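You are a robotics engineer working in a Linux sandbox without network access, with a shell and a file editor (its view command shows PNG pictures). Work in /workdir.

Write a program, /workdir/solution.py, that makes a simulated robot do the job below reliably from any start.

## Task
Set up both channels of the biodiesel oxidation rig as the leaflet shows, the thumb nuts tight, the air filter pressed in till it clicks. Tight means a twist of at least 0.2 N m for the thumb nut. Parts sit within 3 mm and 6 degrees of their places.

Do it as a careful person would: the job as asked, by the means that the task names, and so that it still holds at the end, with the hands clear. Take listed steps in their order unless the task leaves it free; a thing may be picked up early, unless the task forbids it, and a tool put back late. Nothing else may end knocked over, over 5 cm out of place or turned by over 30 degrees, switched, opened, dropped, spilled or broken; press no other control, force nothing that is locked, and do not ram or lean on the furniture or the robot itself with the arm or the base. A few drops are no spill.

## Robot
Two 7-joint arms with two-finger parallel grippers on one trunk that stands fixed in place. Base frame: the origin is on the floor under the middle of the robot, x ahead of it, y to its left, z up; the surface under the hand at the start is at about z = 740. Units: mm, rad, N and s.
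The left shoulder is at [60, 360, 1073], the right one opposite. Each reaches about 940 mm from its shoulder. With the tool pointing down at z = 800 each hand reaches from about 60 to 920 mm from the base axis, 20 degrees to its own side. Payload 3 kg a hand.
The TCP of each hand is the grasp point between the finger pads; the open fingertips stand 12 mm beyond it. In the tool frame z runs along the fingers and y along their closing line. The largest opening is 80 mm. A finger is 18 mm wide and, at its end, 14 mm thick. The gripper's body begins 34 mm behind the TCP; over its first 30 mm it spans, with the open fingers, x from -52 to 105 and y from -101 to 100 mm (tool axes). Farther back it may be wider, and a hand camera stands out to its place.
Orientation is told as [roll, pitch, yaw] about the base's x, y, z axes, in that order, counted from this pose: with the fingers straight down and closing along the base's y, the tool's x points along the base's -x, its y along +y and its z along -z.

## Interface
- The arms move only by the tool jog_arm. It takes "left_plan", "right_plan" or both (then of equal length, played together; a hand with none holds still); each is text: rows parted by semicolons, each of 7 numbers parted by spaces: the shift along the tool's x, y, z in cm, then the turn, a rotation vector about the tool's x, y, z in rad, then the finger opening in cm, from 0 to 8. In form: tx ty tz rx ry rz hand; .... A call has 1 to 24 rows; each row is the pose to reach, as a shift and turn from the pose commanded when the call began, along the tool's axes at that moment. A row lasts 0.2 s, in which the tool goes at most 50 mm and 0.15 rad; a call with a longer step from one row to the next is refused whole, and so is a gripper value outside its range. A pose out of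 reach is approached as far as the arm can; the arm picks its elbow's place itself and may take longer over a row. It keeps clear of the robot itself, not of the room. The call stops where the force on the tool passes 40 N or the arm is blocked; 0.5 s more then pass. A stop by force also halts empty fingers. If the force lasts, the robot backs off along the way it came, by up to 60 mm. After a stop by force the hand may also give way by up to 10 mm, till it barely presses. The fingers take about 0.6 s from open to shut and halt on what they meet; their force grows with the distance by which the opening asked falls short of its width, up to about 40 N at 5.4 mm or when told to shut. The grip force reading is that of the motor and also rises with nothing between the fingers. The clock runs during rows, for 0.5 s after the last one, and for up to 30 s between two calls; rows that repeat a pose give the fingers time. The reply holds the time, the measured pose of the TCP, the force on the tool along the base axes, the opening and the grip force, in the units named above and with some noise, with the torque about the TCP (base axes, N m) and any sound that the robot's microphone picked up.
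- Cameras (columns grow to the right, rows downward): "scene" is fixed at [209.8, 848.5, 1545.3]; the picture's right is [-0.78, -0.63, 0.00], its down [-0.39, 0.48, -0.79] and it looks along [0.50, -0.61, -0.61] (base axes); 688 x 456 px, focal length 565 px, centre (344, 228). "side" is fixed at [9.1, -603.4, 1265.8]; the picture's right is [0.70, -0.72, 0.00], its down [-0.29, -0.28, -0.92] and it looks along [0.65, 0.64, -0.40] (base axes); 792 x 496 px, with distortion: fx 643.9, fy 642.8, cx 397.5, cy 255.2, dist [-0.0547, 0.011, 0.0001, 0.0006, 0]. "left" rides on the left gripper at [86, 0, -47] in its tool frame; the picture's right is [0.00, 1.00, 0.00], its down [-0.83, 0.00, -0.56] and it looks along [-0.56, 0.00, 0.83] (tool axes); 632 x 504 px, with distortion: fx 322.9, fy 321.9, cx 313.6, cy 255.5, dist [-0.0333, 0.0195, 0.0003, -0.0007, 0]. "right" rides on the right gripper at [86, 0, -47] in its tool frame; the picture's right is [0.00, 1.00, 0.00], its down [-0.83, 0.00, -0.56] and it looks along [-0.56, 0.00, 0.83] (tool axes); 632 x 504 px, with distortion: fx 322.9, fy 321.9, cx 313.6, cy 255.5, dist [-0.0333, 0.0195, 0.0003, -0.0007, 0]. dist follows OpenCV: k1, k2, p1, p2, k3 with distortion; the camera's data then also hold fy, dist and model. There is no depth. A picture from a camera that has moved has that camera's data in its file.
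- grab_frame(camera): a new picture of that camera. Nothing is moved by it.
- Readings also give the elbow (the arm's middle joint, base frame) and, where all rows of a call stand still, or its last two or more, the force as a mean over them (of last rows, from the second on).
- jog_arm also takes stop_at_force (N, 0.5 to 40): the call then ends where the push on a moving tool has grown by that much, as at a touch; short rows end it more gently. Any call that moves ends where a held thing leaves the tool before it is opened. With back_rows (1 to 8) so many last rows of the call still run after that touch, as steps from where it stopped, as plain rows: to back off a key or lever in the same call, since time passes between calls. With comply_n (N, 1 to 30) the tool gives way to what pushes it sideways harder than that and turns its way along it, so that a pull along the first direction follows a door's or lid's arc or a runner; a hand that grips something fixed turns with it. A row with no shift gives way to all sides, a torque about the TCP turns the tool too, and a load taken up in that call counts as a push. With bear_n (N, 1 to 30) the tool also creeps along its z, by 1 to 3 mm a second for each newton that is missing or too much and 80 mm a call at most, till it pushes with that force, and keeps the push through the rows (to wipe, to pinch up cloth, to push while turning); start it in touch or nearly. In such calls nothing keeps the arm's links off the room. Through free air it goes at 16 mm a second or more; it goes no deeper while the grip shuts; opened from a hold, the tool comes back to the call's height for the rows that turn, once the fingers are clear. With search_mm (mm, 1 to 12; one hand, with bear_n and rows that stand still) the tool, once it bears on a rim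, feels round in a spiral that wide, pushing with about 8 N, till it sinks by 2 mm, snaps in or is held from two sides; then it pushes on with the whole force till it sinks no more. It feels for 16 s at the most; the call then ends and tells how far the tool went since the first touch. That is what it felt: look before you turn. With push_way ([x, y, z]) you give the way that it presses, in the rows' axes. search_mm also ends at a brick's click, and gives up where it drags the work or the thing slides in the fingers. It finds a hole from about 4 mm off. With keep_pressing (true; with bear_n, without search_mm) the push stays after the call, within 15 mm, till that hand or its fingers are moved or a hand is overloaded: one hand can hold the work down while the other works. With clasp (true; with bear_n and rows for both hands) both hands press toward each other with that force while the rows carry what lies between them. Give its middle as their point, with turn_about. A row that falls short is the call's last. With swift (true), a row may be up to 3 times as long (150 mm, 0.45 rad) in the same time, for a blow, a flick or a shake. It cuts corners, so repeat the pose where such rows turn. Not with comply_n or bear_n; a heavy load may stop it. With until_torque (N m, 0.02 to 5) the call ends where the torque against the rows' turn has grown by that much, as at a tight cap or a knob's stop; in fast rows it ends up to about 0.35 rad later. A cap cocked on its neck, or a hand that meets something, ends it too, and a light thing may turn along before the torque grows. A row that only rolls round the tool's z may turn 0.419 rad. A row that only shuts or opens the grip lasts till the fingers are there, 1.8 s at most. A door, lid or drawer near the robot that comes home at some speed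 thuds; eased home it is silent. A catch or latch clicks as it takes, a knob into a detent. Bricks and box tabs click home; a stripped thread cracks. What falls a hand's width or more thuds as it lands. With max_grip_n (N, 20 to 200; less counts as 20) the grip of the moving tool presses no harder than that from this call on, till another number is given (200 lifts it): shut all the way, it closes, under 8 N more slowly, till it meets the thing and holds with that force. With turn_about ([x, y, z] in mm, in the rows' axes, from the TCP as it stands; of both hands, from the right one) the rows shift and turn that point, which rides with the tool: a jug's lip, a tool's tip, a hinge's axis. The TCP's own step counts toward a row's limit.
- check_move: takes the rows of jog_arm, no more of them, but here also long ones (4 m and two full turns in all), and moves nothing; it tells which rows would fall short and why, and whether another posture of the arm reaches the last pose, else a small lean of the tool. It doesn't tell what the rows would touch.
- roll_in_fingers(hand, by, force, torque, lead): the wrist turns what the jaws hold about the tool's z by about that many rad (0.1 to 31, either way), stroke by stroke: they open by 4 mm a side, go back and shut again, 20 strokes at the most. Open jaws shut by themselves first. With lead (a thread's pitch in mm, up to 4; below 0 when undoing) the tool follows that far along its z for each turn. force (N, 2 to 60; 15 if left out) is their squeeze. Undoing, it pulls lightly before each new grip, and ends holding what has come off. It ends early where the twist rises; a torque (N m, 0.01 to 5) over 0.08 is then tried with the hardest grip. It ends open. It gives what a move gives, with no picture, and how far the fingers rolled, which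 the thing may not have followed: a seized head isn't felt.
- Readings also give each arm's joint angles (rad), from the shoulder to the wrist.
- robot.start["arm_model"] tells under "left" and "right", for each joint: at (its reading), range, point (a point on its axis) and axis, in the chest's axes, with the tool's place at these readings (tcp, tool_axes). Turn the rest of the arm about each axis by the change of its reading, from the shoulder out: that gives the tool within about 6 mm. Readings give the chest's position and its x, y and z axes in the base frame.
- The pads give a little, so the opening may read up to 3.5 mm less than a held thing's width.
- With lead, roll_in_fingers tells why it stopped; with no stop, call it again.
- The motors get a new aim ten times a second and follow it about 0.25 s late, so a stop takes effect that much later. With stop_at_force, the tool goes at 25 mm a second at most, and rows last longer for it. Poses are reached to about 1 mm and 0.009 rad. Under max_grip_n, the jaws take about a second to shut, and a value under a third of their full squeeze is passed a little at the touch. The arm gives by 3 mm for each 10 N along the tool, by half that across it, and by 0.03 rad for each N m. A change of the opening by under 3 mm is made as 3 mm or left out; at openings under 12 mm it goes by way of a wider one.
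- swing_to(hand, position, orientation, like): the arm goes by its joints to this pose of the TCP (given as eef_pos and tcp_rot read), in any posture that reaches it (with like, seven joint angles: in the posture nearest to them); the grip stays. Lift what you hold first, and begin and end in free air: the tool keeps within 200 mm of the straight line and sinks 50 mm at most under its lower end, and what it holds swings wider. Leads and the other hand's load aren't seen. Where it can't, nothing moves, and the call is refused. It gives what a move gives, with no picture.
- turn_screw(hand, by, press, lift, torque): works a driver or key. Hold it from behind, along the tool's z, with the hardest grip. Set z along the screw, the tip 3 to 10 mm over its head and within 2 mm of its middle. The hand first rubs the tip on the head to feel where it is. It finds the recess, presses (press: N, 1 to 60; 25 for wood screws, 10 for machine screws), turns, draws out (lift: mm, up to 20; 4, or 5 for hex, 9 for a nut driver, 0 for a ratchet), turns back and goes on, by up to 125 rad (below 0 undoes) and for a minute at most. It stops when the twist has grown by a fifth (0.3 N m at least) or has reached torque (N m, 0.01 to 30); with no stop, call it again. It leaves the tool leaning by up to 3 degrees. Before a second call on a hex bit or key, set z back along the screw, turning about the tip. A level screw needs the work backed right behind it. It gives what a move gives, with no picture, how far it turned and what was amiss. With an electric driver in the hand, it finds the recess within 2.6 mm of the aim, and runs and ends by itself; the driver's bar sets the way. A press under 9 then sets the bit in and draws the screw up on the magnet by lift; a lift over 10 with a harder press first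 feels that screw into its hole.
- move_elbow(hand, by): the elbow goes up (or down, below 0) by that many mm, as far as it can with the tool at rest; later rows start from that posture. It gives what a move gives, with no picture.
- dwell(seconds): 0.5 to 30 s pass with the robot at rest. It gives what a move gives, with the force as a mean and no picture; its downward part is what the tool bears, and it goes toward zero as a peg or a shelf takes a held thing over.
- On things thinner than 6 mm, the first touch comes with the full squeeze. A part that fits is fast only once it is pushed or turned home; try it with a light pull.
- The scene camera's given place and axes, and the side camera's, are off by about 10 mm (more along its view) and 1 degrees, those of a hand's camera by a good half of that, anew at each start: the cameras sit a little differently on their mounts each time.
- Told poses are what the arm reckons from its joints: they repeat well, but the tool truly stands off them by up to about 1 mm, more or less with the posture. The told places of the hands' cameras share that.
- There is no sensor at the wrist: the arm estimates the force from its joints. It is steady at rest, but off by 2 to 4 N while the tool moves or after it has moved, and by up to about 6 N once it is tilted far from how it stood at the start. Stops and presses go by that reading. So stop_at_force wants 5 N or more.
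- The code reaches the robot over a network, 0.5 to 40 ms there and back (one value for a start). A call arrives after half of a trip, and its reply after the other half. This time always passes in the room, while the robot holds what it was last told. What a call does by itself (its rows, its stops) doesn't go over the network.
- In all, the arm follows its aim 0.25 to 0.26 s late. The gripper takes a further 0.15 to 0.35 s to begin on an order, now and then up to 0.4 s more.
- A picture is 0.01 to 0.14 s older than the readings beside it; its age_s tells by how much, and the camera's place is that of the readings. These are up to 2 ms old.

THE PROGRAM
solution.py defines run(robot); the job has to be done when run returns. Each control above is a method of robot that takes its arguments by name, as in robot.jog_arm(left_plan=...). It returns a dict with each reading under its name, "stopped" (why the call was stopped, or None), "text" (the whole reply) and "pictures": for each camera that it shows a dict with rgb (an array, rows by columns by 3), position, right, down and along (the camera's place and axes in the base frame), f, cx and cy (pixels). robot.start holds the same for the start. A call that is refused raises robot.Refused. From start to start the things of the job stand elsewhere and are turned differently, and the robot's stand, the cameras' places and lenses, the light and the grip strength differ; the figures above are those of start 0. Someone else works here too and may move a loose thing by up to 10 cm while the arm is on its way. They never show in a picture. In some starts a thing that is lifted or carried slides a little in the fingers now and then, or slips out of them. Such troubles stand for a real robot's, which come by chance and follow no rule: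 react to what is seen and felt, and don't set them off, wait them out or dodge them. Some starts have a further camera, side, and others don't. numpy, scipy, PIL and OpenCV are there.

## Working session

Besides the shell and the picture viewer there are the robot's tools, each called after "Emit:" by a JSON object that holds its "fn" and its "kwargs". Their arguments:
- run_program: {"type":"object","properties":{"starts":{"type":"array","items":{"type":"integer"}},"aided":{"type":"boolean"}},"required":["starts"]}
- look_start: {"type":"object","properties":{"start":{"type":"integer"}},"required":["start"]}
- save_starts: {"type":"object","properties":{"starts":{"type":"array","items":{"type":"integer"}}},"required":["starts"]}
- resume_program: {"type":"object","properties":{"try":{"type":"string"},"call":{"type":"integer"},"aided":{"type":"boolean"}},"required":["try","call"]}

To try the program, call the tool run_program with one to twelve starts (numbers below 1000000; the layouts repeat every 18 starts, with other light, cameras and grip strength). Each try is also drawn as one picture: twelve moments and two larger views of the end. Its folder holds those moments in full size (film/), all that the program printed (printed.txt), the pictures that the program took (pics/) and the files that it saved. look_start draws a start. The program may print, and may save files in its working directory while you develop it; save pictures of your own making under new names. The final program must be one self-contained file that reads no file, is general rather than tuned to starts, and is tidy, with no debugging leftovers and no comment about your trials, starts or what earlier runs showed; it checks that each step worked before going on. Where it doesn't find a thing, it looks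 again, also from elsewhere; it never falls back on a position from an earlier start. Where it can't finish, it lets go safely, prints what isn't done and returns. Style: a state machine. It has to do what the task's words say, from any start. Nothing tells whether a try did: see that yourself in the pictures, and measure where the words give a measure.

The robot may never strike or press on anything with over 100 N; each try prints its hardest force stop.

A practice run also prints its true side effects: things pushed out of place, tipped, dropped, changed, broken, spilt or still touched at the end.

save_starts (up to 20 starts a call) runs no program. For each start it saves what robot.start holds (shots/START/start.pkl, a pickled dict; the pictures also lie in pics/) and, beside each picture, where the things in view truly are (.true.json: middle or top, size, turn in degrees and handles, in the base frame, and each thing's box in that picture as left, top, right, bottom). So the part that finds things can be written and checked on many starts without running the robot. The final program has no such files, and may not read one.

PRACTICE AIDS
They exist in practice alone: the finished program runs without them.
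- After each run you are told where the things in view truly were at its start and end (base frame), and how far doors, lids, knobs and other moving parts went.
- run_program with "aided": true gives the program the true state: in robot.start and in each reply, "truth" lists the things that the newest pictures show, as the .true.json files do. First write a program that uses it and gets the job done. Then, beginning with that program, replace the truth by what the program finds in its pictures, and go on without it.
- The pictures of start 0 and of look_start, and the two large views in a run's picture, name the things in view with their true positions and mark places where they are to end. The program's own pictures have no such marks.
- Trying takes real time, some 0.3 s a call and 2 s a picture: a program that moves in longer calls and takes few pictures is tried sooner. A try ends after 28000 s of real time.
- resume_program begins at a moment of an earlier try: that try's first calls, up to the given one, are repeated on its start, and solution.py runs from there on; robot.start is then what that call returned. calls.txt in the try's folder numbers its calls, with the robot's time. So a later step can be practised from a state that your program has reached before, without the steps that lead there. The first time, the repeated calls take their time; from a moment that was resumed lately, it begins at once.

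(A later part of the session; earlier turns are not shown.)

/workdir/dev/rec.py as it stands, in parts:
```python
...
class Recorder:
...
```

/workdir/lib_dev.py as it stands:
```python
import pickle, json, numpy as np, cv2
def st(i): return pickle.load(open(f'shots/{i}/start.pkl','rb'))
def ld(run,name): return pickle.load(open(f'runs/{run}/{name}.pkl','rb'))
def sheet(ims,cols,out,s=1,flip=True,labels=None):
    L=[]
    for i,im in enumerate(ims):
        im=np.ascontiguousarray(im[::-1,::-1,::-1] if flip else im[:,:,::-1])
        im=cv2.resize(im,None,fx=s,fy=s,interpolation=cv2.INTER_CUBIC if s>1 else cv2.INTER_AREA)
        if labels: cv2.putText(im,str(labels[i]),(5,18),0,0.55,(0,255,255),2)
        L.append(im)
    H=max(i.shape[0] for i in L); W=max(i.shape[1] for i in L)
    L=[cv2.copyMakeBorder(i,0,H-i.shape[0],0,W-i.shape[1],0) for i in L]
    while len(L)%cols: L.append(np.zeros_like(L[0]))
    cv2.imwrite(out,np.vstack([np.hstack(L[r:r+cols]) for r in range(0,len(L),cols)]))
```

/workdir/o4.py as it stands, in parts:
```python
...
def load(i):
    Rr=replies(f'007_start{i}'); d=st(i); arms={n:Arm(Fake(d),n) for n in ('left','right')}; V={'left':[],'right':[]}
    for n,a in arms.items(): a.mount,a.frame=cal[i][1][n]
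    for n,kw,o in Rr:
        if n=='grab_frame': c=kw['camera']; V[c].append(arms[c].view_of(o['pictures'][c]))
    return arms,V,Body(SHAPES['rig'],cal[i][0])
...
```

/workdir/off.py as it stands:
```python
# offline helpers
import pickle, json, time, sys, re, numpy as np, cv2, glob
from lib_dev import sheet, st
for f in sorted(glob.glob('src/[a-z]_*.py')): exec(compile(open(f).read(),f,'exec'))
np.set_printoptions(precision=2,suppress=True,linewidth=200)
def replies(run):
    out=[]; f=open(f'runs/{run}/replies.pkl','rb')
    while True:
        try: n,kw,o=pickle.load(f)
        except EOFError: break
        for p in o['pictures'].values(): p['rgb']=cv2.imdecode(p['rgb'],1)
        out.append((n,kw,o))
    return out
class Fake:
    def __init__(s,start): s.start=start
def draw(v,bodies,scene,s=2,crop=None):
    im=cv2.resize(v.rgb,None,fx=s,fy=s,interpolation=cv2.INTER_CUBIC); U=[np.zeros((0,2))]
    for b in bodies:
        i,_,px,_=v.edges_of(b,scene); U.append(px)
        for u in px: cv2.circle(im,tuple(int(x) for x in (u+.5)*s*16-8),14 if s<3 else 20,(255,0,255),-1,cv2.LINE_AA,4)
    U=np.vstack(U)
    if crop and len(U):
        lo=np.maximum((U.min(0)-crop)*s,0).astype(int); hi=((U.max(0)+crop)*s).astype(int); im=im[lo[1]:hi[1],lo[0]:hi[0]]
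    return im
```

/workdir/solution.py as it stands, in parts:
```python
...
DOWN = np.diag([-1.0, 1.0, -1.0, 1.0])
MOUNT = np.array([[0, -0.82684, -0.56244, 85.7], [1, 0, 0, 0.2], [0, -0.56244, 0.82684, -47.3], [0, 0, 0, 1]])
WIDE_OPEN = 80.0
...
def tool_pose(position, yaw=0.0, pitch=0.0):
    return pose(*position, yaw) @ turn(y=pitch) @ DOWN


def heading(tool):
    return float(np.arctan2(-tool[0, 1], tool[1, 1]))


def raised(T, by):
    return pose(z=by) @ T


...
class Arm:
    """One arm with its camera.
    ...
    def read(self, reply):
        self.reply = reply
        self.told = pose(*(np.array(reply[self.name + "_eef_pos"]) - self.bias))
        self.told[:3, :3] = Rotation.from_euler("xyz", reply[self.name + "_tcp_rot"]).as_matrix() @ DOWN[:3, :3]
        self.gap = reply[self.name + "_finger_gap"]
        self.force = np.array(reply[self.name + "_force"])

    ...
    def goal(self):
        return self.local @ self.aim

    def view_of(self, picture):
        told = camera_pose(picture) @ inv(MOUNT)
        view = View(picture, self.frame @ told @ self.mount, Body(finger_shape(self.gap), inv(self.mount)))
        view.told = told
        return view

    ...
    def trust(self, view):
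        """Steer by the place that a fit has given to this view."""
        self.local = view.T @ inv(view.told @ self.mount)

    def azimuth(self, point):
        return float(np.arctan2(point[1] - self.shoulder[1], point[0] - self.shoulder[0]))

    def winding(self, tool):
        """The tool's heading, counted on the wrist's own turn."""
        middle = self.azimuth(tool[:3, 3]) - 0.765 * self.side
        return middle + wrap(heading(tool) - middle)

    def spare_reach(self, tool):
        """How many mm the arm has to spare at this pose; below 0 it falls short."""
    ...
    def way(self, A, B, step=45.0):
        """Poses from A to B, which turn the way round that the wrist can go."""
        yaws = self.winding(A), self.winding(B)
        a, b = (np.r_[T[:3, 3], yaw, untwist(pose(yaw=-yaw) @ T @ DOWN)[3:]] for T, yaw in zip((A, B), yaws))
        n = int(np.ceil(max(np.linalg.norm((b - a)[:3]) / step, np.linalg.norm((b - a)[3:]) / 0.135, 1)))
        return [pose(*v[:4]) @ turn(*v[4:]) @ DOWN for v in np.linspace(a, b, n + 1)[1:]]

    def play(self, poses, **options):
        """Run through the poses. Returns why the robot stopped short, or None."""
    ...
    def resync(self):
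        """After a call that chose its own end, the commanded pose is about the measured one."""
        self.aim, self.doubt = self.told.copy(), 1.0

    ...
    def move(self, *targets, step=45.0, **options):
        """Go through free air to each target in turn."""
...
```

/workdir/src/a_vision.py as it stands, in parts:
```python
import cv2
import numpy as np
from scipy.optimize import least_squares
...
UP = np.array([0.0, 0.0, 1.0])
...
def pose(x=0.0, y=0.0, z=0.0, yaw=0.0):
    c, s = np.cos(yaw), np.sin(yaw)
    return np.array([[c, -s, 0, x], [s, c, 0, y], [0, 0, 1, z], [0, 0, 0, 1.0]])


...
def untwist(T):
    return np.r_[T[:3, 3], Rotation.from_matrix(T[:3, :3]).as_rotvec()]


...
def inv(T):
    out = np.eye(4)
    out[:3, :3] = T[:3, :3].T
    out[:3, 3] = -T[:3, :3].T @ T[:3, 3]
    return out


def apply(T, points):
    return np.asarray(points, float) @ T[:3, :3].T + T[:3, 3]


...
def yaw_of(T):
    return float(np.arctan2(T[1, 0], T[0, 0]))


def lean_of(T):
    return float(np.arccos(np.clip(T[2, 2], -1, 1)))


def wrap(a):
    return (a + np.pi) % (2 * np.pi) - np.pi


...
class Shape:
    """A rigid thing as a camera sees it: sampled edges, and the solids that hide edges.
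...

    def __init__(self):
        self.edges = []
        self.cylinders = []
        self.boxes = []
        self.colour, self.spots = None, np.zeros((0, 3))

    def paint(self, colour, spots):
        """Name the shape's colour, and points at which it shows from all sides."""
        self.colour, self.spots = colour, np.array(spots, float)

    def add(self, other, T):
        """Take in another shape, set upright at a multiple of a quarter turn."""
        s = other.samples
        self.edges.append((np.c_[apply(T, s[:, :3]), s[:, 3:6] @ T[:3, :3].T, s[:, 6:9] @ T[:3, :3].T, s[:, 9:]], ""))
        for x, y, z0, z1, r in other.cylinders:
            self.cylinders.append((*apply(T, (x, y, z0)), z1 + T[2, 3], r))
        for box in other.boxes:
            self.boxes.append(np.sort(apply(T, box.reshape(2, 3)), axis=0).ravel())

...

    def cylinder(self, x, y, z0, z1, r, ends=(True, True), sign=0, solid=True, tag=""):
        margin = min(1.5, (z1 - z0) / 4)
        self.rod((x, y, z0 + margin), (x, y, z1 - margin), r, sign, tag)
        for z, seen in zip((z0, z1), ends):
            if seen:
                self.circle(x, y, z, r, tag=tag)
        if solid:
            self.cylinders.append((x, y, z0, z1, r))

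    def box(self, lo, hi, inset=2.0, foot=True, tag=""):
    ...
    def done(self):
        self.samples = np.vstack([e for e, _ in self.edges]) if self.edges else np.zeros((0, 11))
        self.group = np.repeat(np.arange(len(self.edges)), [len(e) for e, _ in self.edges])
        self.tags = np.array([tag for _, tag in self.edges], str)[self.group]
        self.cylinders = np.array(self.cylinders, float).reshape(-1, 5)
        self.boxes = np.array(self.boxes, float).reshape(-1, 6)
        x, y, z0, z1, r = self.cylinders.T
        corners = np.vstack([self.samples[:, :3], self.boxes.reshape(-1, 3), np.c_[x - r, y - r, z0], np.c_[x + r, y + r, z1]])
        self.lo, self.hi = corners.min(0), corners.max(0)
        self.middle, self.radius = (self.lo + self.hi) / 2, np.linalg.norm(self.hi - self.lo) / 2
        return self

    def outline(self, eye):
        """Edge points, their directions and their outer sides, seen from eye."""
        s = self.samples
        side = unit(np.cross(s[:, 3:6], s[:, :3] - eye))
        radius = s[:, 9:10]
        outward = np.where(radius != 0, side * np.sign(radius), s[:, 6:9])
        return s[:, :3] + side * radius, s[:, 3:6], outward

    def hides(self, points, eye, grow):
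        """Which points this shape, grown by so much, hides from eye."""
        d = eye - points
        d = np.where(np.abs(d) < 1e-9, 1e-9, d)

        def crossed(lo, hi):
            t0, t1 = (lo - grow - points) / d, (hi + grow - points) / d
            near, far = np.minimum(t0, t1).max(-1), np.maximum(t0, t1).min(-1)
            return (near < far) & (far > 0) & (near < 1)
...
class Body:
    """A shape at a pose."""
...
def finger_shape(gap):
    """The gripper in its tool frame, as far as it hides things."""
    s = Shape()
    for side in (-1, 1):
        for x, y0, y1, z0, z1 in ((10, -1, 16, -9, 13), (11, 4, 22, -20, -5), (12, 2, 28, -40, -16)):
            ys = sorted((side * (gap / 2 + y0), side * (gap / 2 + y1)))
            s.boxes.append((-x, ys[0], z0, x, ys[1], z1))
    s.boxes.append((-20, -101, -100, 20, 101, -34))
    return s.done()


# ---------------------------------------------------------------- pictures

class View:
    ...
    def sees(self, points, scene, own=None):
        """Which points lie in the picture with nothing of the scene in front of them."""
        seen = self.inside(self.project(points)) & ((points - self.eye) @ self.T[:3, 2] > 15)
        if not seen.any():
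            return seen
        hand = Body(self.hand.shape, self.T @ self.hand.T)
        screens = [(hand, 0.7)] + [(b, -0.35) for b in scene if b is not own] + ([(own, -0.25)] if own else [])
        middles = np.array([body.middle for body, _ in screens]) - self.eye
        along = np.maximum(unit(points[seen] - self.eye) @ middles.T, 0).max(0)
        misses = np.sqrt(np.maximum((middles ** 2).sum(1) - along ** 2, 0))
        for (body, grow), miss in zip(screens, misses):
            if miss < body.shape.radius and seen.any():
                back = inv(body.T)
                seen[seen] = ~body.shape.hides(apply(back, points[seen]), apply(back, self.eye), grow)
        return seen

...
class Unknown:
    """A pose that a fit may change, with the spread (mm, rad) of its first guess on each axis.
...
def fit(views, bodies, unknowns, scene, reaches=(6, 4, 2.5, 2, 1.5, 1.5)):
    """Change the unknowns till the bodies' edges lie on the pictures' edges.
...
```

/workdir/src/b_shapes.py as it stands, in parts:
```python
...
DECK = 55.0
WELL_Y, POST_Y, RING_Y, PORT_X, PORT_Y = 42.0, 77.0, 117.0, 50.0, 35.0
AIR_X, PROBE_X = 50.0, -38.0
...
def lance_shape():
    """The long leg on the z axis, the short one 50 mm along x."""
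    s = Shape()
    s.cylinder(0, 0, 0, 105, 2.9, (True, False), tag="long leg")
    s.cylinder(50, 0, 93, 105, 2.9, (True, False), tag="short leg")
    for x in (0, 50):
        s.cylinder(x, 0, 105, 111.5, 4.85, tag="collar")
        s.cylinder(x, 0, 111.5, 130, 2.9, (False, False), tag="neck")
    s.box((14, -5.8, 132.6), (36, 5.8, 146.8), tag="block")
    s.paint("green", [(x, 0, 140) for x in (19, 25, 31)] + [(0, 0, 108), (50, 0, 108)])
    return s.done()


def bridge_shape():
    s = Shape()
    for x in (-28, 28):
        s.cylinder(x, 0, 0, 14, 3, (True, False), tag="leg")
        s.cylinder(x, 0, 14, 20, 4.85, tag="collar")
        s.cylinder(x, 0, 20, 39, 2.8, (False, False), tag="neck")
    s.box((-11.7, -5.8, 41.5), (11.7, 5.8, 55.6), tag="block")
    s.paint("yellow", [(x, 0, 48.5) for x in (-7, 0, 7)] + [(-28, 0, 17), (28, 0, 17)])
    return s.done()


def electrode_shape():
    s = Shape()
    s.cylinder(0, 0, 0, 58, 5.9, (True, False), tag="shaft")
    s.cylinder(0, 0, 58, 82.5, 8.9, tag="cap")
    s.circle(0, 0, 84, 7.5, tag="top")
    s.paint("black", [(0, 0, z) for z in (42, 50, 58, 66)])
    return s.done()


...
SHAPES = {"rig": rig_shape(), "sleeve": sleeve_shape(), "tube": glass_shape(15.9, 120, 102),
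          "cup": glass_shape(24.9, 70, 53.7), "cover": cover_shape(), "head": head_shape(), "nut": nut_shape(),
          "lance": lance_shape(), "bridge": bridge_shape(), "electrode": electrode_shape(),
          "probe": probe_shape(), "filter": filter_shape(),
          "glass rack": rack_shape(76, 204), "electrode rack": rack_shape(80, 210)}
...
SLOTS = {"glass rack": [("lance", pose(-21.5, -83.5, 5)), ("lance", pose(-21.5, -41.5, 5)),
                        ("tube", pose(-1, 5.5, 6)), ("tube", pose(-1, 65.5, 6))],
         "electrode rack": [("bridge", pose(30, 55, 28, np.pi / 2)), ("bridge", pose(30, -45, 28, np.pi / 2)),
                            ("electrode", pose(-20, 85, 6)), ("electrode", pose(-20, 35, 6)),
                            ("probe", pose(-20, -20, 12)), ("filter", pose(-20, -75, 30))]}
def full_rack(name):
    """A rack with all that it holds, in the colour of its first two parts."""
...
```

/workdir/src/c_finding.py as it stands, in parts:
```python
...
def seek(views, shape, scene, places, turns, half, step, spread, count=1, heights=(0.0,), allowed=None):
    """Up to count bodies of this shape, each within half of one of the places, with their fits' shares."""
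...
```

View /workdir/v/a.png

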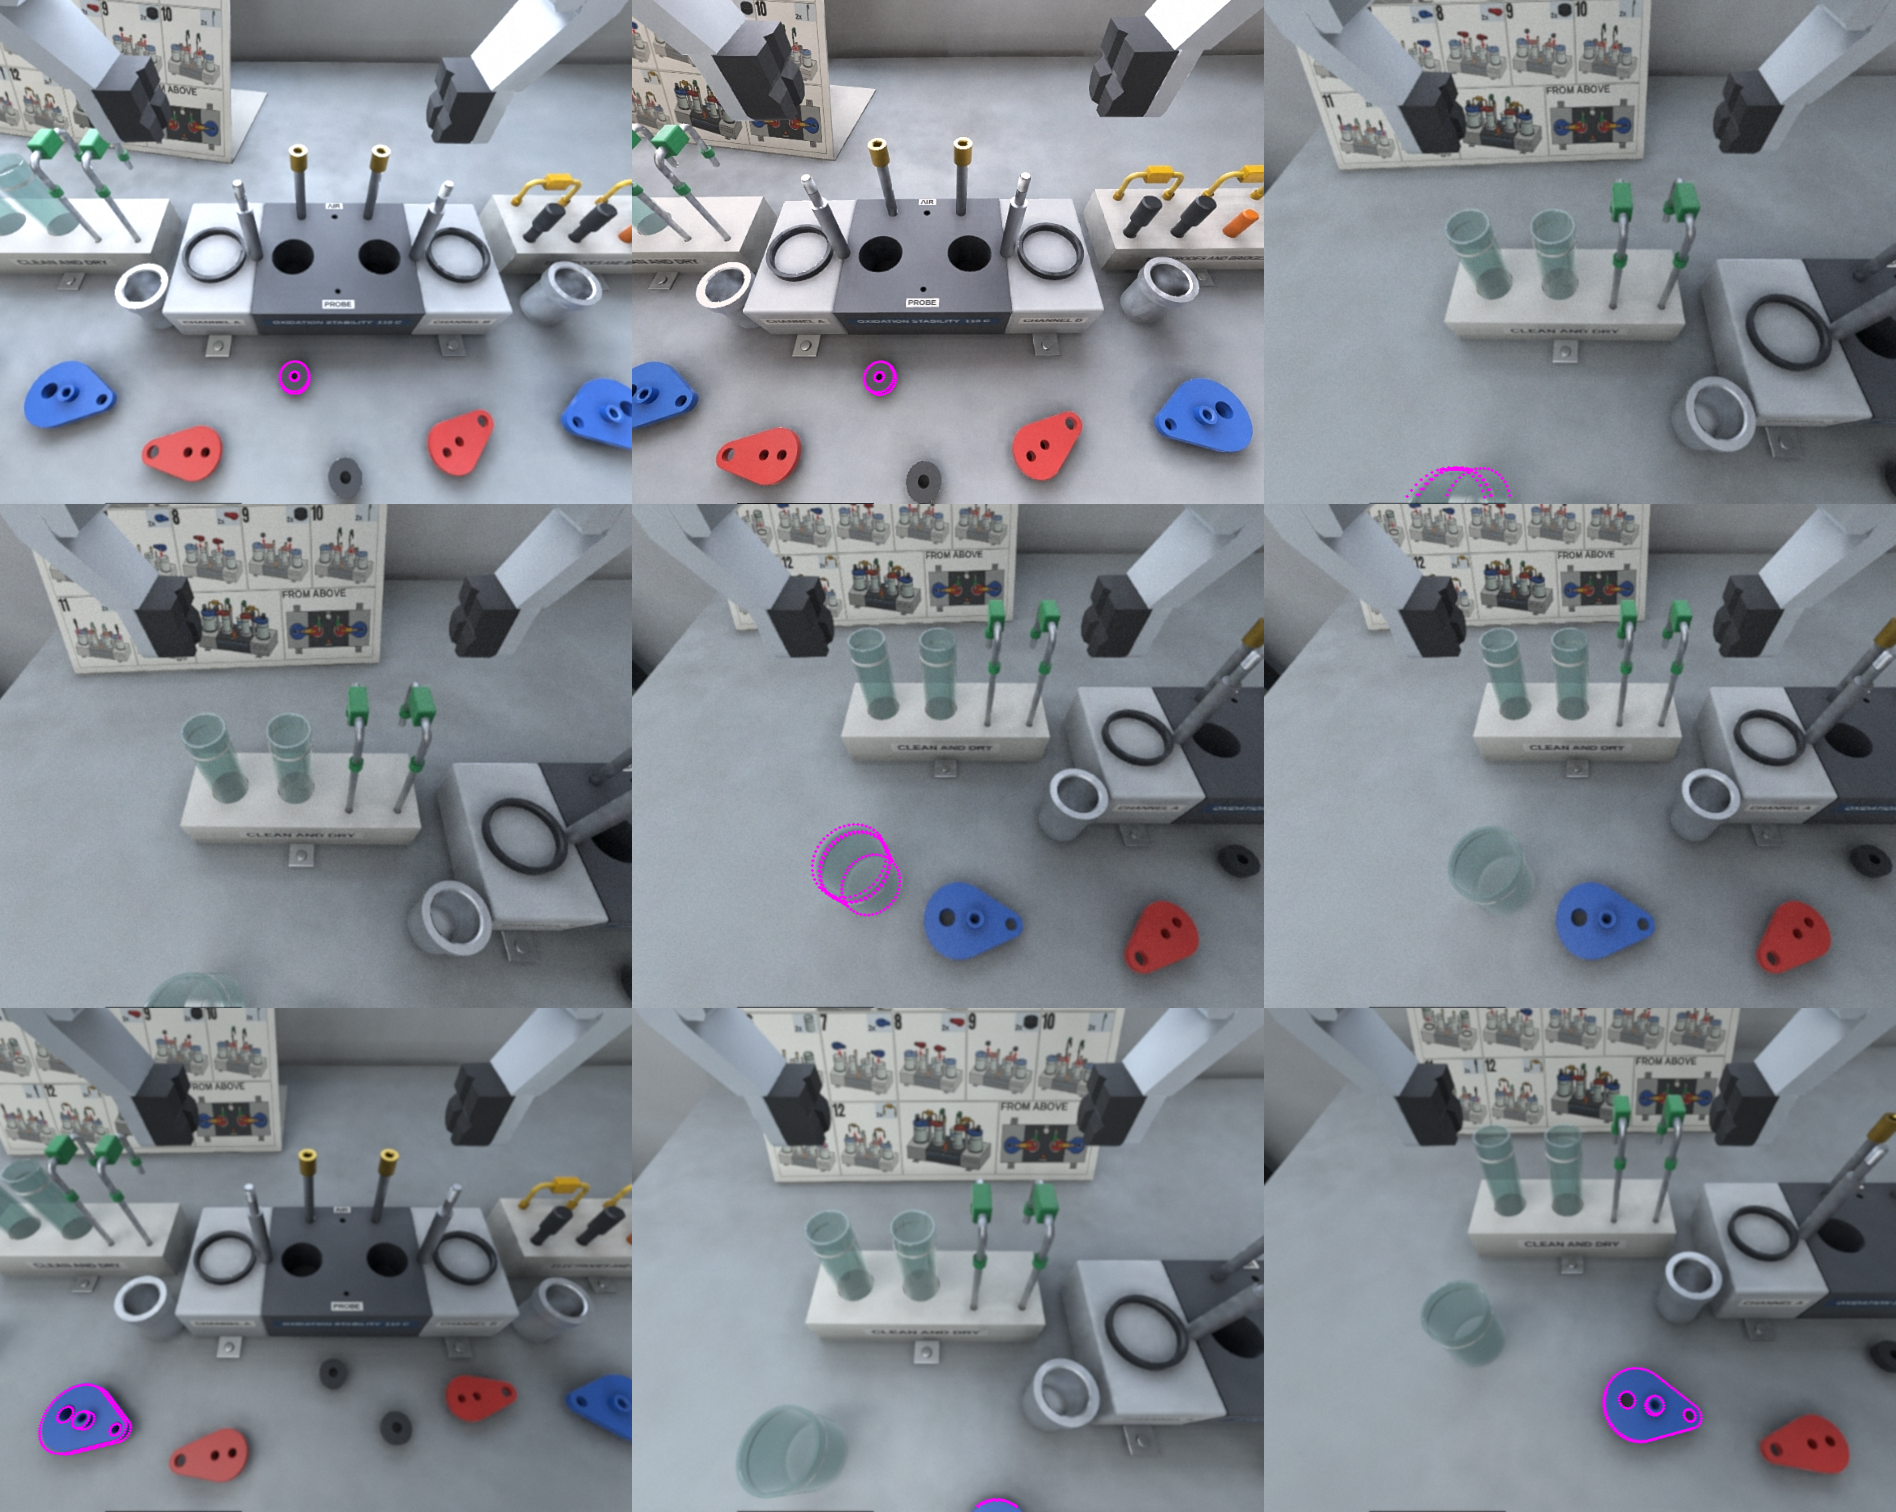

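```bash
cd /workdir && python3 - <<'E'
s=open('/workdir/src/a_vision.py').read()
s=s.replace('''    def __init__(self):
        self.edges = []
''','''    def __init__(self, clear=False):
        self.clear = clear
        self.edges = []
''')
s=s.replace('''    def cylinder(self, x, y, z0, z1, r, ends=(True, True), sign=0, solid=True, tag=""):''','''    def cylinder(self, x, y, z0, z1, r, ends=(True, True), sign=0, tag=""):''')
s=s.replace('''        if solid:
            self.cylinders.append((x, y, z0, z1, r))
''','''        self.cylinders.append((x, y, z0, z1, r))
''')
s=s.replace('''        self.middle, self.radius = (self.lo + self.hi) / 2, np.linalg.norm(self.hi - self.lo) / 2
        return self
''','''        self.middle, self.radius = (self.lo + self.hi) / 2, np.linalg.norm(self.hi - self.lo) / 2
        return self

    @cached_property
    def skin(self):
        """Points a few mm apart on the solids' surfaces."""
        def marks(a, b, step=5.0):
            return np.linspace(a, b, int(np.ceil((b - a) / step)) + 1)

        points = []
        for box in self.boxes:
            p = np.stack(np.meshgrid(*map(marks, box[:3], box[3:])), -1).reshape(-1, 3)
            points.append(p[((p == box[:3]) | (p == box[3:])).any(1)])
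        for x, y, z0, z1, r in self.cylinders:
            for radius, z in [(r, z) for z in marks(z0, z1, 8)] + [(q, z1) for q in marks(0, r, 7)[:-1]]:
                a = marks(0, 2 * np.pi, 3.5 / max(radius, 2))[1:]
                points.append(np.c_[x + radius * np.cos(a), y + radius * np.sin(a), np.full(len(a), z)])
        return np.vstack(points)
''')
s=s.replace("if miss < body.shape.radius and seen.any():","if miss < body.shape.radius and not body.shape.clear and seen.any():")
s=s.replace('import cv2\n','from dataclasses import dataclass\nfrom functools import cached_property\n\nimport cv2\n',1)
s=s.replace('''        for x, y, z0, z1, r in other.cylinders:
''','''        for x, y, z0, z1, r in () if other.clear else other.cylinders:
''')
open('/workdir/src/a_vision.py','w').write(s)
s=open('/workdir/src/b_shapes.py').read()
s=s.replace('''    s = Shape()
    s.cylinder(0, 0, 0, height, r, solid=False, tag="wall")''','''    s = Shape(clear=True)
    s.cylinder(0, 0, 0, height, r, tag="wall")''')
s=s.replace('''    s.paint("green"''','''    s.boxes += [(-2, -2.9, 130, 13, 2.9, 142), (37, -2.9, 130, 52, 2.9, 142)]
    s.paint("green"''')
s=s.replace('''    s.paint("yellow"''','''    s.boxes += [(-30, -2.8, 39, -13, 2.8, 51), (13, -2.8, 39, 30, 2.8, 51)]
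    s.paint("yellow"''')
open('/workdir/src/b_shapes.py','w').write(s)
E
cat > src/e_planning.py <<'E'


# ---------------------------------------------------------------- holds and ways

@dataclass(frozen=True)
class Kind:
    """How a part is handled."""
    title: str
    grip: tuple          # the TCP's place on it
    width: float         # its width there
    entries: tuple       # heights over its seat at which it enters something, the first one first
    facings: tuple = ()  # the tool's possible headings on it, the better one first; none if it is round
    slack: float = 0.0   # how much higher it may be gripped


ENDWISE = (np.pi, 0.0)
KINDS = {"filter": Kind("air filter", (0, 0, 56), 22, (12,), slack=7),
         "probe": Kind("temperature probe", (0, 0, 56), 14, (30,)),
         "sleeve": Kind("heat sleeve", (0, 0, 60), 46, (46,), slack=2),
         "tube": Kind("reaction tube", (0, 0, 112), 32, (54,)),
         "cup": Kind("measuring cup", (0, 0, 64), 50, (8,)),
         "cover": Kind("cup cover", (0, 0, 16.5), 54, (27, 7), ENDWISE),
         "head": Kind("tube head", (0, 0, 17), 38, (19, 7), ENDWISE),
         "nut": Kind("thumb nut", (0, 0, 16), 26, (11,)),
         "lance": Kind("air lance", (25, 0, 142.5), 12, (105, 12), ENDWISE[::-1]),
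         "electrode": Kind("electrode", (0, 0, 78), 18, (58,), slack=4),
         "bridge": Kind("vapour bridge", (0, 0, 51.5), 12, (14,), ENDWISE)}


def hand_boxes(opening):
    """The room that the hand takes, as boxes in the tool's frame."""
    boxes = [(-19, -101, -200, 19, 101, -34), (-52, -18, -200, -19, 18, -44), (72, -15, -200, 106, 15, -46),
             (19, -6, -200, 72, 6, -60), (-55, -55, -200, 55, 55, -95)]
    for thickness, tip in ((15, 12), (17.5, 5), (20, -1), (23, -8), (27, -15)):
        boxes += [(-10, opening / 2, -34, 10, opening / 2 + thickness, tip),
                  (-10, -opening / 2 - thickness, -34, 10, -opening / 2, tip)]
    return np.array(boxes, float)


def clearance(points, T, boxes, most=20.0):
    """The distance from the points to the boxes at pose T, up to most."""
    q = apply(inv(T), points)
    q = q[((q > boxes[:, :3].min(0) - most) & (q < boxes[:, 3:].max(0) + most)).all(1)]
    for box in boxes:
        gaps = np.maximum(np.maximum(box[:3] - q, q - box[3:]), 0)
        most = np.sqrt((gaps ** 2).sum(1).min(initial=most ** 2))
    return most


def obstacles(bodies):
    return np.vstack([apply(body.T, body.shape.skin) for body in bodies])


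def holds(arm, kind, T, rise, pitch, points):
    """The tool's poses on a part at T, each with its merit; below 0 it can't be used."""
    grip = np.add(kind.grip, (0, 0, rise))
    middle = apply(T, grip)
    near = points[(np.linalg.norm(points[:, :2] - middle[:2], axis=1) < 135) & (points[:, 2] > middle[2] - 30)]
    if pitch:
        near = np.vstack([near, near - 20 * UP])
    boxes, lift = hand_boxes(kind.width + 10), max(BENCH + 195 - T[2, 3], 0)
    found = []
    for yaw in kind.facings or np.linspace(-np.pi, np.pi, 72, endpoint=False):
        tool = T @ tool_pose(grip, yaw, pitch)
        spare = min(arm.spare_reach(tool), arm.spare_reach(raised(tool, lift)))
        room = clearance(near, tool, boxes, 8.0) if spare > 5 else 0
        merit = room + 0.1 * min(spare, 20) - 0.3 * abs(arm.winding(tool) - arm.azimuth(middle))
        found.append((merit if room > 1.5 else -1, tool))
    return found


def plan_hold(arm, kind, start, seat, points):
    """The tool's poses for taking a part at start and for putting it at seat, or None."""
    best, most = None, 0.0
    for pitch in (0, -0.12, 0.12, -0.22, 0.22, -0.32, 0.32, -0.42, 0.42):
        for rise in np.unique((0, kind.slack / 2, kind.slack)):
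            cost = 5 * abs(pitch) + 0.2 * rise
            if 10 - cost < most + 0.5:
                continue
            puts = holds(arm, kind, seat, rise, pitch, points)
            if max(merit for merit, _ in puts) - cost <= most:
                continue
            takes = holds(arm, kind, start, rise, pitch, points)
            if not kind.facings:
                takes, puts = ([max(options, key=lambda option: option[0])] for options in (takes, puts))
            for rank, ((a, take), (b, put)) in enumerate(zip(takes, puts)):
                merit = min(a, b) - cost - 1.5 * rank
                if min(a, b) > 0 and (best is None or merit > most):
                    best, most = (take, put), merit
    return best


def plan_way(arm, target, points, load=None):
    """Corners of the lowest clear way to the target; load is a body given in the tool's frame."""
    start, boxes = arm.goal, hand_boxes(arm.opening)
    for height in np.arange(min(start[2, 3], target[2, 3]), 1150, 8):
        a, b = (raised(T, max(height - T[2, 3], 0)) for T in (start, target))
        high = points[points[:, 2] > height - (170 if load else 50)]
        if all(clearance(high, T, boxes) > 12 and
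               (load is None or clearance(high, T @ load.T, np.r_[load.shape.lo, load.shape.hi][None]) > 12)
               for T in [a] + arm.way(a, b, 15)):
            break
    corners = [a] * bool(height > start[2, 3]) + [b] * bool(height > target[2, 3])
    return corners + [target]
E
cat > src/f_job.py <<'E'


# ---------------------------------------------------------------- the job

CHANNELS = {1: " of channel A", -1: " of channel B", 0: ""}
STEPS = [("filter", 0), ("probe", 0), ("sleeve", -1), ("sleeve", 1), ("tube", -1), ("tube", 1), ("cup", 1), ("cup", -1),
         ("cover", -1), ("cover", 1), ("head", 1), ("head", -1), ("nut", -1), ("nut", 1), ("lance", -1), ("lance", 1),
         ("electrode", 1), ("electrode", -1), ("bridge", 1), ("bridge", -1)]
LOOSE = ("cover", "head", "cup", "sleeve", "nut")
LEAST_SHARE = {"tube": 0.3, "cup": 0.3, "nut": 0.65, "sleeve": 0.52}
THREAD_PITCH = 1.25
NUT_TORQUE = 0.35


def note(*words):
    pass


class Part(Body):
    def __init__(self, name, T):
        super().__init__(SHAPES[name], T)
        self.name, self.kind = name, KINDS[name]
        self.step = None

    @property
    def least_share(self):
        return LEAST_SHARE.get(self.name, 0.5)


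def spanning(a, b, offset):
    """The upright pose whose x axis runs from a to b, with their middle at offset on it."""
    return pose(*(a + b) / 2, np.arctan2(b[1] - a[1], b[0] - a[0])) @ pose(-offset)


def upright(T):
    return pose(*T[:3, 3], yaw_of(T))


class Job:
    """The state machine. Each state is a method that returns the next one."""

    def __init__(self, robot):
        self.robot = robot
        self.arms = {side: Arm(robot, name) for side, name in ((1, "left"), (-1, "right"))}
        self.arm = None
        self.rig, self.racks, self.parts = None, [], []
        self.todo = list(STEPS)
        self.part = self.take = self.put = self.held = None
        self.tries = 0

    def run(self, state=None):
        state = state or self.find_rig
        while state:
            note("STATE", state.__name__, self)
            state = state()

    # ---- what is known

    @property
    def scene(self):
        return [self.rig] + self.racks + self.parts

    def others(self):
        return [body for body in self.scene if body is not self.part]

    def placed(self, name, side):
        return next(part for part in self.parts if part.step == (name, side))

    def seat(self, name, side):
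        """The pose that a part has when it is home."""
        rig = self.rig.T
        if name in ("lance", "electrode", "bridge"):
            head, cover = self.placed("head", side).T, self.placed("cover", side).T
            if name == "lance":
                return spanning(apply(head, (-7, 0, 15)), apply(rig, (PORT_X, side * PORT_Y, 141)), 25) @ pose(z=-105)
            if name == "bridge":
                return spanning(apply(head, (7, 0, 15)), apply(cover, (12, 0, 23)), 0) @ pose(z=-14)
            return pose(*apply(cover, (-9, 0, 15 - 58)))
        return rig @ {"filter": pose(AIR_X, 0, DECK - 12), "probe": pose(PROBE_X, 0, DECK - 30),
                      "sleeve": pose(0, side * WELL_Y, 9), "tube": pose(0, side * WELL_Y, 13),
                      "cup": pose(0, side * RING_Y, DECK), "cover": pose(0, side * RING_Y, 118, -side * np.pi / 2),
                      "head": pose(0, side * WELL_Y, 126, side * np.pi / 2), "nut": pose(0, side * POST_Y, 141)}[name]

    def on_bench(self, body):
        """Whether a body stands clear of the rig and the racks."""
        for fixed in [self.rig] + self.racks:
            p = apply(inv(fixed.T), body.T[:3, 3])[:2]
            if ((p > fixed.shape.lo[:2] - 8) & (p < fixed.shape.hi[:2] + 8)).all():
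                return False
        return all(np.linalg.norm((part.T - body.T)[:2, 3]) > 24 for part in self.parts)

    # ---- moving and looking

    def use(self, arm):
        """Make this the working arm, with the other one out of its way."""
        if arm is not self.arm:
            self.rest(self.arms[-arm.side])
        self.arm = arm

    def rest(self, arm):
        self.travel(arm, tool_pose(arm.shoulder + (400, 40 * arm.side, -30)))

    def travel(self, arm, target, load=None):
        arm.local = arm.frame
        points = obstacles(self.others() if load else self.scene)
        return arm.move(*plan_way(arm, target, points, load), step=35 if load else 48)

    def aim_camera(self, arm, spot, distance, yaw, pitch=0.0):
        T = tool_pose((0, 0, 0), yaw, pitch)
        camera = T @ MOUNT
        T[:3, 3] = spot - camera[:3, 3] - distance * camera[:3, 2]
        self.travel(arm, T)
        return arm.look()

    def look(self, arm, hosts=()):
        """A picture, with its place set right by the fixed things in it."""
        view = arm.look()
        if self.held is not None:
            self.part.T = view.T @ inv(arm.mount) @ self.held
        unknowns = [Unknown([view], ARM_PLAY)] + [Unknown([h], (0.5, 0.5, 0.2, 0.003, 0.003, 0.02)) for h in hosts]
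        before = view.T
        shares, seen = fit([view], [self.rig] + self.racks + list(hosts), unknowns, self.scene, (4, 2.5, 2, 1.5))
        note("look", untwist(inv(before) @ view.T) * [1, 1, 1, 1e3, 1e3, 1e3], shares, seen, *[u.value for u in unknowns[1:]])
        arm.trust(view)
        return view

    # ---- states: getting to know the bench

    def find_rig(self):
        turns = [pose(yaw=a) for a in np.arange(-0.48, 0.5, 0.06)]
        places = [(x, y, BENCH) for x in range(560, 900, 100) for y in range(-300, 301, 100)]
        for arm in self.arms.values():
            view = arm.view_of(self.robot.start["pictures"][arm.name])
            found = seek([view], SHAPES["rig"], [], places, turns, 52, 6, (10, 10, 10, 0.03, 0.03, 0.05))
            if found and found[0][0] > 0.65:
                self.rig = Body(SHAPES["rig"], upright(found[0][1].T))
                self.rig.T[2, 3] = BENCH
                return self.survey
        return self.finish

    def survey(self):
        for arm in self.arms.values():
            self.use(arm)
            views = self.calibrate(arm)
            for x, y in ((-130, 200), (-110, 330)):
                self.travel(arm, self.rig.T @ tool_pose((x, y * arm.side, 250)))
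                views.append(self.look(arm))
            self.find_parts(arm, views)
        return self.choose

    def calibrate(self, arm):
        sightings = []
        spot = apply(self.rig.T, (-5, 25 * arm.side, 70))
        ahead = arm.azimuth(spot)
        for back, distance, yaw, pitch in ((0, 250, ahead + 1.4 * arm.side, 0), (0, 240, ahead, -0.45),
                                           (0, 250, ahead - 1.4 * arm.side, 0), (50, 290, 0, 0)):
            view = self.aim_camera(arm, spot - (back, 0, 0), distance, yaw, pitch)
            found = seek([view], SHAPES["rig"], [], [self.rig.T[:3, 3]], [pose(yaw=yaw_of(self.rig.T))], 30, 3,
                         (10, 10, 10, 0.03, 0.03, 0.03), heights=(-8, 0, 8))
            sightings += [(view, body) for share, body in found if share > 0.6]
        told = arm.calibrate(sightings)
        if arm.side == 1:
            self.rig.T = told
        arm.frame = arm.local = self.rig.T @ inv(told)
        note("calibrated", len(sightings), untwist(inv(MOUNT) @ arm.mount), untwist(told))
        view = sightings[-1][0]
        view.T = arm.frame @ view.T
        return [view]

    def find_parts(self, arm, views):
        places = [apply(self.rig.T, (x, y * arm.side, 0)) for x in range(-200, 180, 60) for y in range(-60, 540, 60)]
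        for name in SLOTS:
            if any(rack.shape is SHAPES[name] for rack in self.racks):
                continue
            turns = [pose(yaw=yaw_of(self.rig.T) + a) for a in np.arange(-0.3, 0.31, 0.075)]
            for share, found in seek(views[1:], full_rack(name), self.scene, places, turns, 30, 6, (6, 6, 0, 0, 0, 0.05)):
                note(name, share, untwist(found.T))
                if share > 0.5 and np.sign(found.T[1, 3] - self.rig.T[1, 3]) == arm.side:
                    self.racks.append(Body(SHAPES[name], found.T))
                    self.parts += [Part(kind, found.T @ slot) for kind, slot in SLOTS[name]]
        for name in LOOSE:
            missing = 2 - sum(part.name == name for part in self.parts)
            turns = [pose(yaw=a) for a in (np.arange(0, 6.2, 0.3) if KINDS[name].facings else [0])]
            for share, found in seek(views, SHAPES[name], self.scene, places, turns, 30, 3,
                                     (4, 4, 0, 0, 0, 0.15 * (len(turns) > 1)), missing, allowed=self.on_bench):
                part = Part(name, found.T)
                note(name, share, untwist(found.T))
                if share > part.least_share:
                    self.parts.append(part)

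    # ---- states: one part

    def choose(self):
        if not self.todo:
            return self.finish
        name, side = self.todo[0]
        free = [part for part in self.parts if part.name == name and part.step is None]
        for part in sorted(free, key=lambda part: -side * part.T[1, 3]):
            self.part = part
            own = side or -1
            for arm in self.arms[own], self.arms[-own]:
                if self.plan(arm):
                    self.use(arm)
                    return self.approach
        return self.finish

    def plan(self, arm):
        hold = plan_hold(arm, self.part.kind, self.part.T, self.seat(*self.todo[0]), obstacles(self.others()))
        if hold:
            self.take, self.put = hold
            note("plan", arm.name, self.take[:3, 3], heading(self.take), self.put[:3, 3], heading(self.put), np.pi - lean_of(self.put))
        return hold is not None

    def approach(self):
        arm, part = self.arm, self.part
        arm.opening = min(part.kind.width + 16, WIDE_OPEN)
        self.travel(arm, raised(self.take, 50))
        view = self.look(arm)
        before = part.T
        racked = part.name not in LOOSE
        spread = (2, 2, 0.3 * racked, 0.03 * racked, 0.03 * racked, 0.1 * bool(part.kind.facings))
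        found = seek([view], part.shape, self.others(), [before[:3, 3]], [pose(*-before[:3, 3]) @ before], 6, 1.5, spread)
        note("located", *[(s, untwist(inv(before) @ b.T)) for s, b in found])
        if not found or found[0][0] < part.least_share:
            return self.finish
        part.T = found[0][1].T
        self.take = part.T @ inv(before) @ self.take
        return self.grasp

    def grasp(self):
        arm, part = self.arm, self.part
        arm.opening = min(part.kind.width + 10, WIDE_OPEN)
        top = apply(part.T, part.shape.hi)[2]
        arm.move(raised(self.take, top + 18 - self.take[2, 3]))
        stopped = arm.move(self.take, step=6, stop_at_force=8)
        note("down", stopped, untwist(inv(self.take) @ arm.tool))
        if stopped:
            return self.finish
        arm.grip(0)
        note("gap", arm.gap, arm.force)
        if not -4 < arm.gap - part.kind.width < 2:
            return self.finish
        view = self.look(arm)
        tool = view.T @ inv(arm.mount)
        standing = Unknown([part], (1, 1, 0.1, 0.02 * (part.name not in LOOSE), 0.02 * (part.name not in LOOSE), 0.05), inv(part.T) @ pose(*apply(part.T, part.kind.grip)))
        shares, seen = fit([view], [part], [standing], self.scene, (8, 5, 3, 2, 1.5))
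        self.held = inv(tool) @ part.T
        note("gripped", shares, seen, standing.value, apply(self.held, part.kind.grip))
        return self.carry

    def home(self):
        """The tool's pose that brings the held part to its seat."""
        seat = self.seat(*self.todo[0])
        if self.part.kind.facings:
            options = [seat] + [seat @ pose(yaw=np.pi)] * (self.part.name == "bridge")
            return min((T @ inv(self.held) for T in options), key=lambda T: abs(wrap(heading(T) - heading(self.put))))
        return seat @ pose(yaw=heading(self.put) - heading(seat @ inv(self.held))) @ inv(self.held)

    def hosts(self):
        name, side = self.todo[0]
        names = {"lance": ("head",), "electrode": ("cover",), "bridge": ("head", "cover")}.get(name, ())
        return [self.placed(host, side) for host in names]

    def carry(self):
        arm, part = self.arm, self.part
        stopped = self.travel(arm, raised(self.home(), part.kind.entries[0] + 12), Body(part.shape, self.held))
        note("carried", stopped, arm.gap)
        if stopped:
            return self.finish
        self.tries = 0
        return self.align

    def align(self):
        arm, part = self.arm, self.part
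        view = self.look(arm, self.hosts())
        tool = view.T @ inv(arm.mount)
        part.T = tool @ self.held
        slide = Unknown([part], (0.4, 0.3, 0.4, 0.005, 0.01, 0.01), inv(self.held))
        shares, seen = fit([view], [part], [slide], self.scene, (6, 4, 2.5, 2, 1.5))
        self.held = inv(tool) @ part.T
        note("in hand", shares, seen, slide.value * [1, 1, 1, 1e3, 1e3, 1e3], "off", (self.home() - tool)[:3, 3])
        return self.insert

    def lower(self, home, bottom, force=8):
        """Go down the seat's axis to bottom over home, slowly wherever the part enters something."""
        marks = self.part.kind.entries + (0,)
        height, poses = self.arm.goal[2, 3] - home[2, 3], []
        while height > bottom:
            ahead = [height - mark - 2.5 for mark in marks if height > mark - 2.5]
            height = max(height - np.clip(min(ahead, default=0), 1.5, 25), bottom)
            poses.append(raised(home, height))
        return self.arm.play(poses, stop_at_force=force)

    def insert(self):
        arm, part = self.arm, self.part
        home = self.home()
        arm.move(raised(home, part.kind.entries[0] + 4))
        note("hover", (arm.tool @ self.held - home @ self.held)[:3, 3])
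        for attempt in range(4):
            stopped = self.lower(home, -5)
            left = (arm.tool - home)[2, 3]
            note("lowered", stopped, (arm.tool @ self.held - home @ self.held)[:3, 3], arm.force)
            if left < (12 if part.name == "nut" else 2):
                return self.secure
            arm.look()
            arm.play([arm.goal] * 2, bear_n=10, search_mm=4, push_way=list(-arm.tool[2, :3]))
            note("searched", (arm.tool @ self.held - home @ self.held)[:3, 3], arm.force)
            if (arm.tool - home)[2, 3] > left - 1.5:
                break
            home = pose(*(arm.tool - home)[:2, 3]) @ home
        return self.secure if part.name == "filter" else self.finish

    def secure(self):
        arm, part = self.arm, self.part
        if part.name == "nut":
            for _ in range(4):
                arm.read(self.robot.roll_in_fingers(hand=arm.name, by=31, force=15, torque=NUT_TORQUE, lead=THREAD_PITCH))
                arm.resync()
                note("rolled", arm.reply["text"].splitlines()[-1], (arm.tool - self.home())[:3, 3])
                if (arm.tool - self.home())[2, 3] < 1.5 or "twist" in arm.reply["text"]:
                    break
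        if part.name == "filter":
            arm.play([arm.goal] * 6, bear_n=25, push_way=list(-arm.tool[2, :3]))
            note("pressed", (arm.tool - self.home())[:3, 3], arm.force)
            arm.play([raised(arm.goal, 1)])
        return self.release

    def release(self):
        arm, part = self.arm, self.part
        part.T = arm.tool @ self.held
        self.held = None
        arm.grip(part.kind.width + 10)
        arm.move(raised(arm.goal, 45), step=15)
        return self.check

    def check(self):
        arm, part = self.arm, self.part
        seat = self.seat(*self.todo[0])
        view = self.look(arm)
        part.T = seat if part.name != "bridge" else upright(part.T)
        moved = Unknown([part], (1.5, 1.5, 1.5, 0.02, 0.02, 0.05))
        shares, seen = fit([view], [part], [moved], self.scene)
        note("check", shares, seen, moved.value * [1, 1, 1, 1e3, 1e3, 1e3])
        part.T = upright(part.T)
        part.T[2, 3] = seat[2, 3]
        part.step = self.todo.pop(0)
        return self.choose

    def finish(self):
        for name, side in self.todo:
            print("Not done: the %s%s" % (KINDS[name].title, CHANNELS[side]))
        return None
E
cat > dev/main.py <<'E'

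import io, base64, traceback
np.set_printoptions(precision=2, suppress=True, linewidth=220)
_G = globals(); _N = None; _R = None


class _P(pickle.Pickler):
    def persistent_id(self, o):
        if isinstance(o, Recorder): return ("robot",)
        if isinstance(o, type) and _G.get(o.__name__) is o: return ("class", o.__name__)
        if isinstance(o, Shape):
            for k, v in SHAPES.items():
                if v is o: return ("shape", k)
        if isinstance(o, Kind):
            for k, v in KINDS.items():
                if v is o: return ("kind", k)
        if isinstance(o, View): return ("none",)
        if isinstance(o, dict) and "pictures" in o and o["pictures"]: return ("none",)


class _U(pickle.Unpickler):
    def persistent_load(self, p):
        return {"robot": lambda: _R, "class": lambda: _G[p[1]], "shape": lambda: SHAPES[p[1]], "kind": lambda: KINDS[p[1]], "none": lambda: None}[p[0]]()


def note(*w):
    if w[0] == "STATE":
        job = w[2]
        b = io.BytesIO(); _P(b, 4).dump(job)
        with open("states.pkl", "ab") as f: pickle.dump((_R.n, w[1], b.getvalue()), f)
        if w[1] == "choose":
            _N.write("=== %s call %d t=%.0f\n" % (job.todo[:1], _R.n, _R.t)); _N.flush()
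            if job.todo and (job.todo[0] == DEV_STOP): job.todo = []
            return
        w = ("--", w[1])
    _N.write("%4d " % _R.n + " ".join("%.2f" % x if isinstance(x, float) else str(x) for x in w).replace("np.float64", "").replace("array", "") + "\n"); _N.flush()


def run(robot):
    global _N, _R
    _R = Recorder(robot); _N = open("notes.txt", "w")
    try:
        if DEV_RESUME:
            n, state, blob = DEV_RESUME
            _R.n = n
            job = _U(io.BytesIO(base64.b64decode(blob))).load()
            for k, v in vars(Job(_Blank(robot))).items():
                if not hasattr(job, k): setattr(job, k, v)
            job.run(getattr(job, state))
        else:
            Job(_R).run()
    except Exception:
        _N.write(traceback.format_exc()); _N.flush(); print(traceback.format_exc()[-600:])


class _Blank:
    def __init__(self, robot):
        p = dict(position=[0, 0, 0], right=[1, 0, 0], down=[0, 1, 0], along=[0, 0, 1])
        self.start = dict(robot.start, pictures=dict(left=p, right=p), arm_model={n: dict(point=[[0, 0, 0]]) for n in ("left", "right")})
        for n in ("left", "right"):
            for k, v in (("_eef_pos", [0, 0, 0]), ("_tcp_rot", [0, 0, 0]), ("_finger_gap", 0), ("_force", [0, 0, 0]), ("_grasp_force", 0)): self.start.setdefault(n + k, v)
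        self.start.setdefault("chest position", [0, 0, 0])
E
cat > build.py <<'E'
#!/usr/bin/env python3
"""build.py [--stop kind,side] [--resume RUN CALL [STATE]] [--extra file]"""
import sys, glob, pickle, base64
a=sys.argv[1:]; stop=None; res=None; extra=''
if '--stop' in a: k,s=a[a.index('--stop')+1].split(','); stop=(k,int(s))
if '--resume' in a:
    i=a.index('--resume'); run,call=a[i+1],int(a[i+2]); want=a[i+3] if len(a)>i+3 and not a[i+3].startswith('--') else None
    f=open(f'runs/{run}/states.pkl','rb')
    while True:
        n,state,blob=pickle.load(f)
        if n==call and want in (None,state): res=(n,state,base64.b64encode(blob).decode()); print('resume at',n,state); break
if '--extra' in a: extra=open(a[a.index('--extra')+1]).read()
src=''.join(open(f).read() for f in sorted(glob.glob('src/[a-f]_*.py')))
src+=open('dev/rec.py').read()+'\nDEV_STOP=%r\nDEV_RESUME=%r\n'%(stop,res)+open('dev/main.py').read()+extra
compile(src,'solution.py','exec'); open('solution.py','w').write(src)
E
cat > o7.py <<'E'
from off import *
import io
src=''
d=st(0); job=Job(Fake(d)); job.rig=Body(SHAPES['rig'],pose(725,50,740))
for n,T in (('glass rack',pose(776,341.5,740)),('electrode rack',pose(777,-245,740))):
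    job.racks.append(Body(SHAPES[n],T)); job.parts+=[Part(k,T@s) for k,s in SLOTS[n]]
for k,x,y,a in [('cover',581.5,327,-1.66),('cover',592.7,-218,1.9),('head',575,166,2.17),('head',595,-88,-.86),('nut',573,49,0),('nut',628,85,0),('cup',610,402,0),('cup',592,-308,0),('sleeve',668,230,0),('sleeve',684,-181,0)]:
    job.parts.append(Part(k,pose(x,y,740,a)))
job.use=lambda arm:setattr(job,'arm',arm)
while job.todo:
    t=time.time(); s=job.choose(); arm=job.arm; p=job.part; pts=obstacles(job.others()); B=hand_boxes(p.kind.width+10); t=time.time()-t
    if s.__name__!='approach': print('FAIL',job.todo[0]); break
    job.held=inv(job.take)@p.T; arm.aim=job.take; arm.opening=p.kind.width; t1=time.time()
    W=plan_way(arm,raised(job.home(),p.kind.entries[0]+12),pts,Body(p.shape,job.held))
    print(job.todo[0],arm.name,'take yaw %4.0f clr %.1f sp %3.0f'%(np.degrees(heading(job.take)),clearance(pts,job.take,B),arm.spare_reach(job.take)),'| put yaw %4.0f clr %.1f sp %3.0f'%(np.degrees(heading(job.put)),clearance(pts,job.put,B),arm.spare_reach(job.put)),'pitch %.2f'%untwist(pose(yaw=-heading(job.put))@job.put@DOWN)[4],'rise',(apply(inv(p.T),job.take[:3,3])-p.kind.grip)[2].round(1),'way',[(round(w[2,3]),round(arm.spare_reach(w))) for w in W],'t %.1f %.1f'%(t,time.time()-t1))
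    p.T=job.home()@job.held; p.step=job.todo.pop(0)
E
python3 o7.py
```

```text
FAIL ('filter', 0)
```

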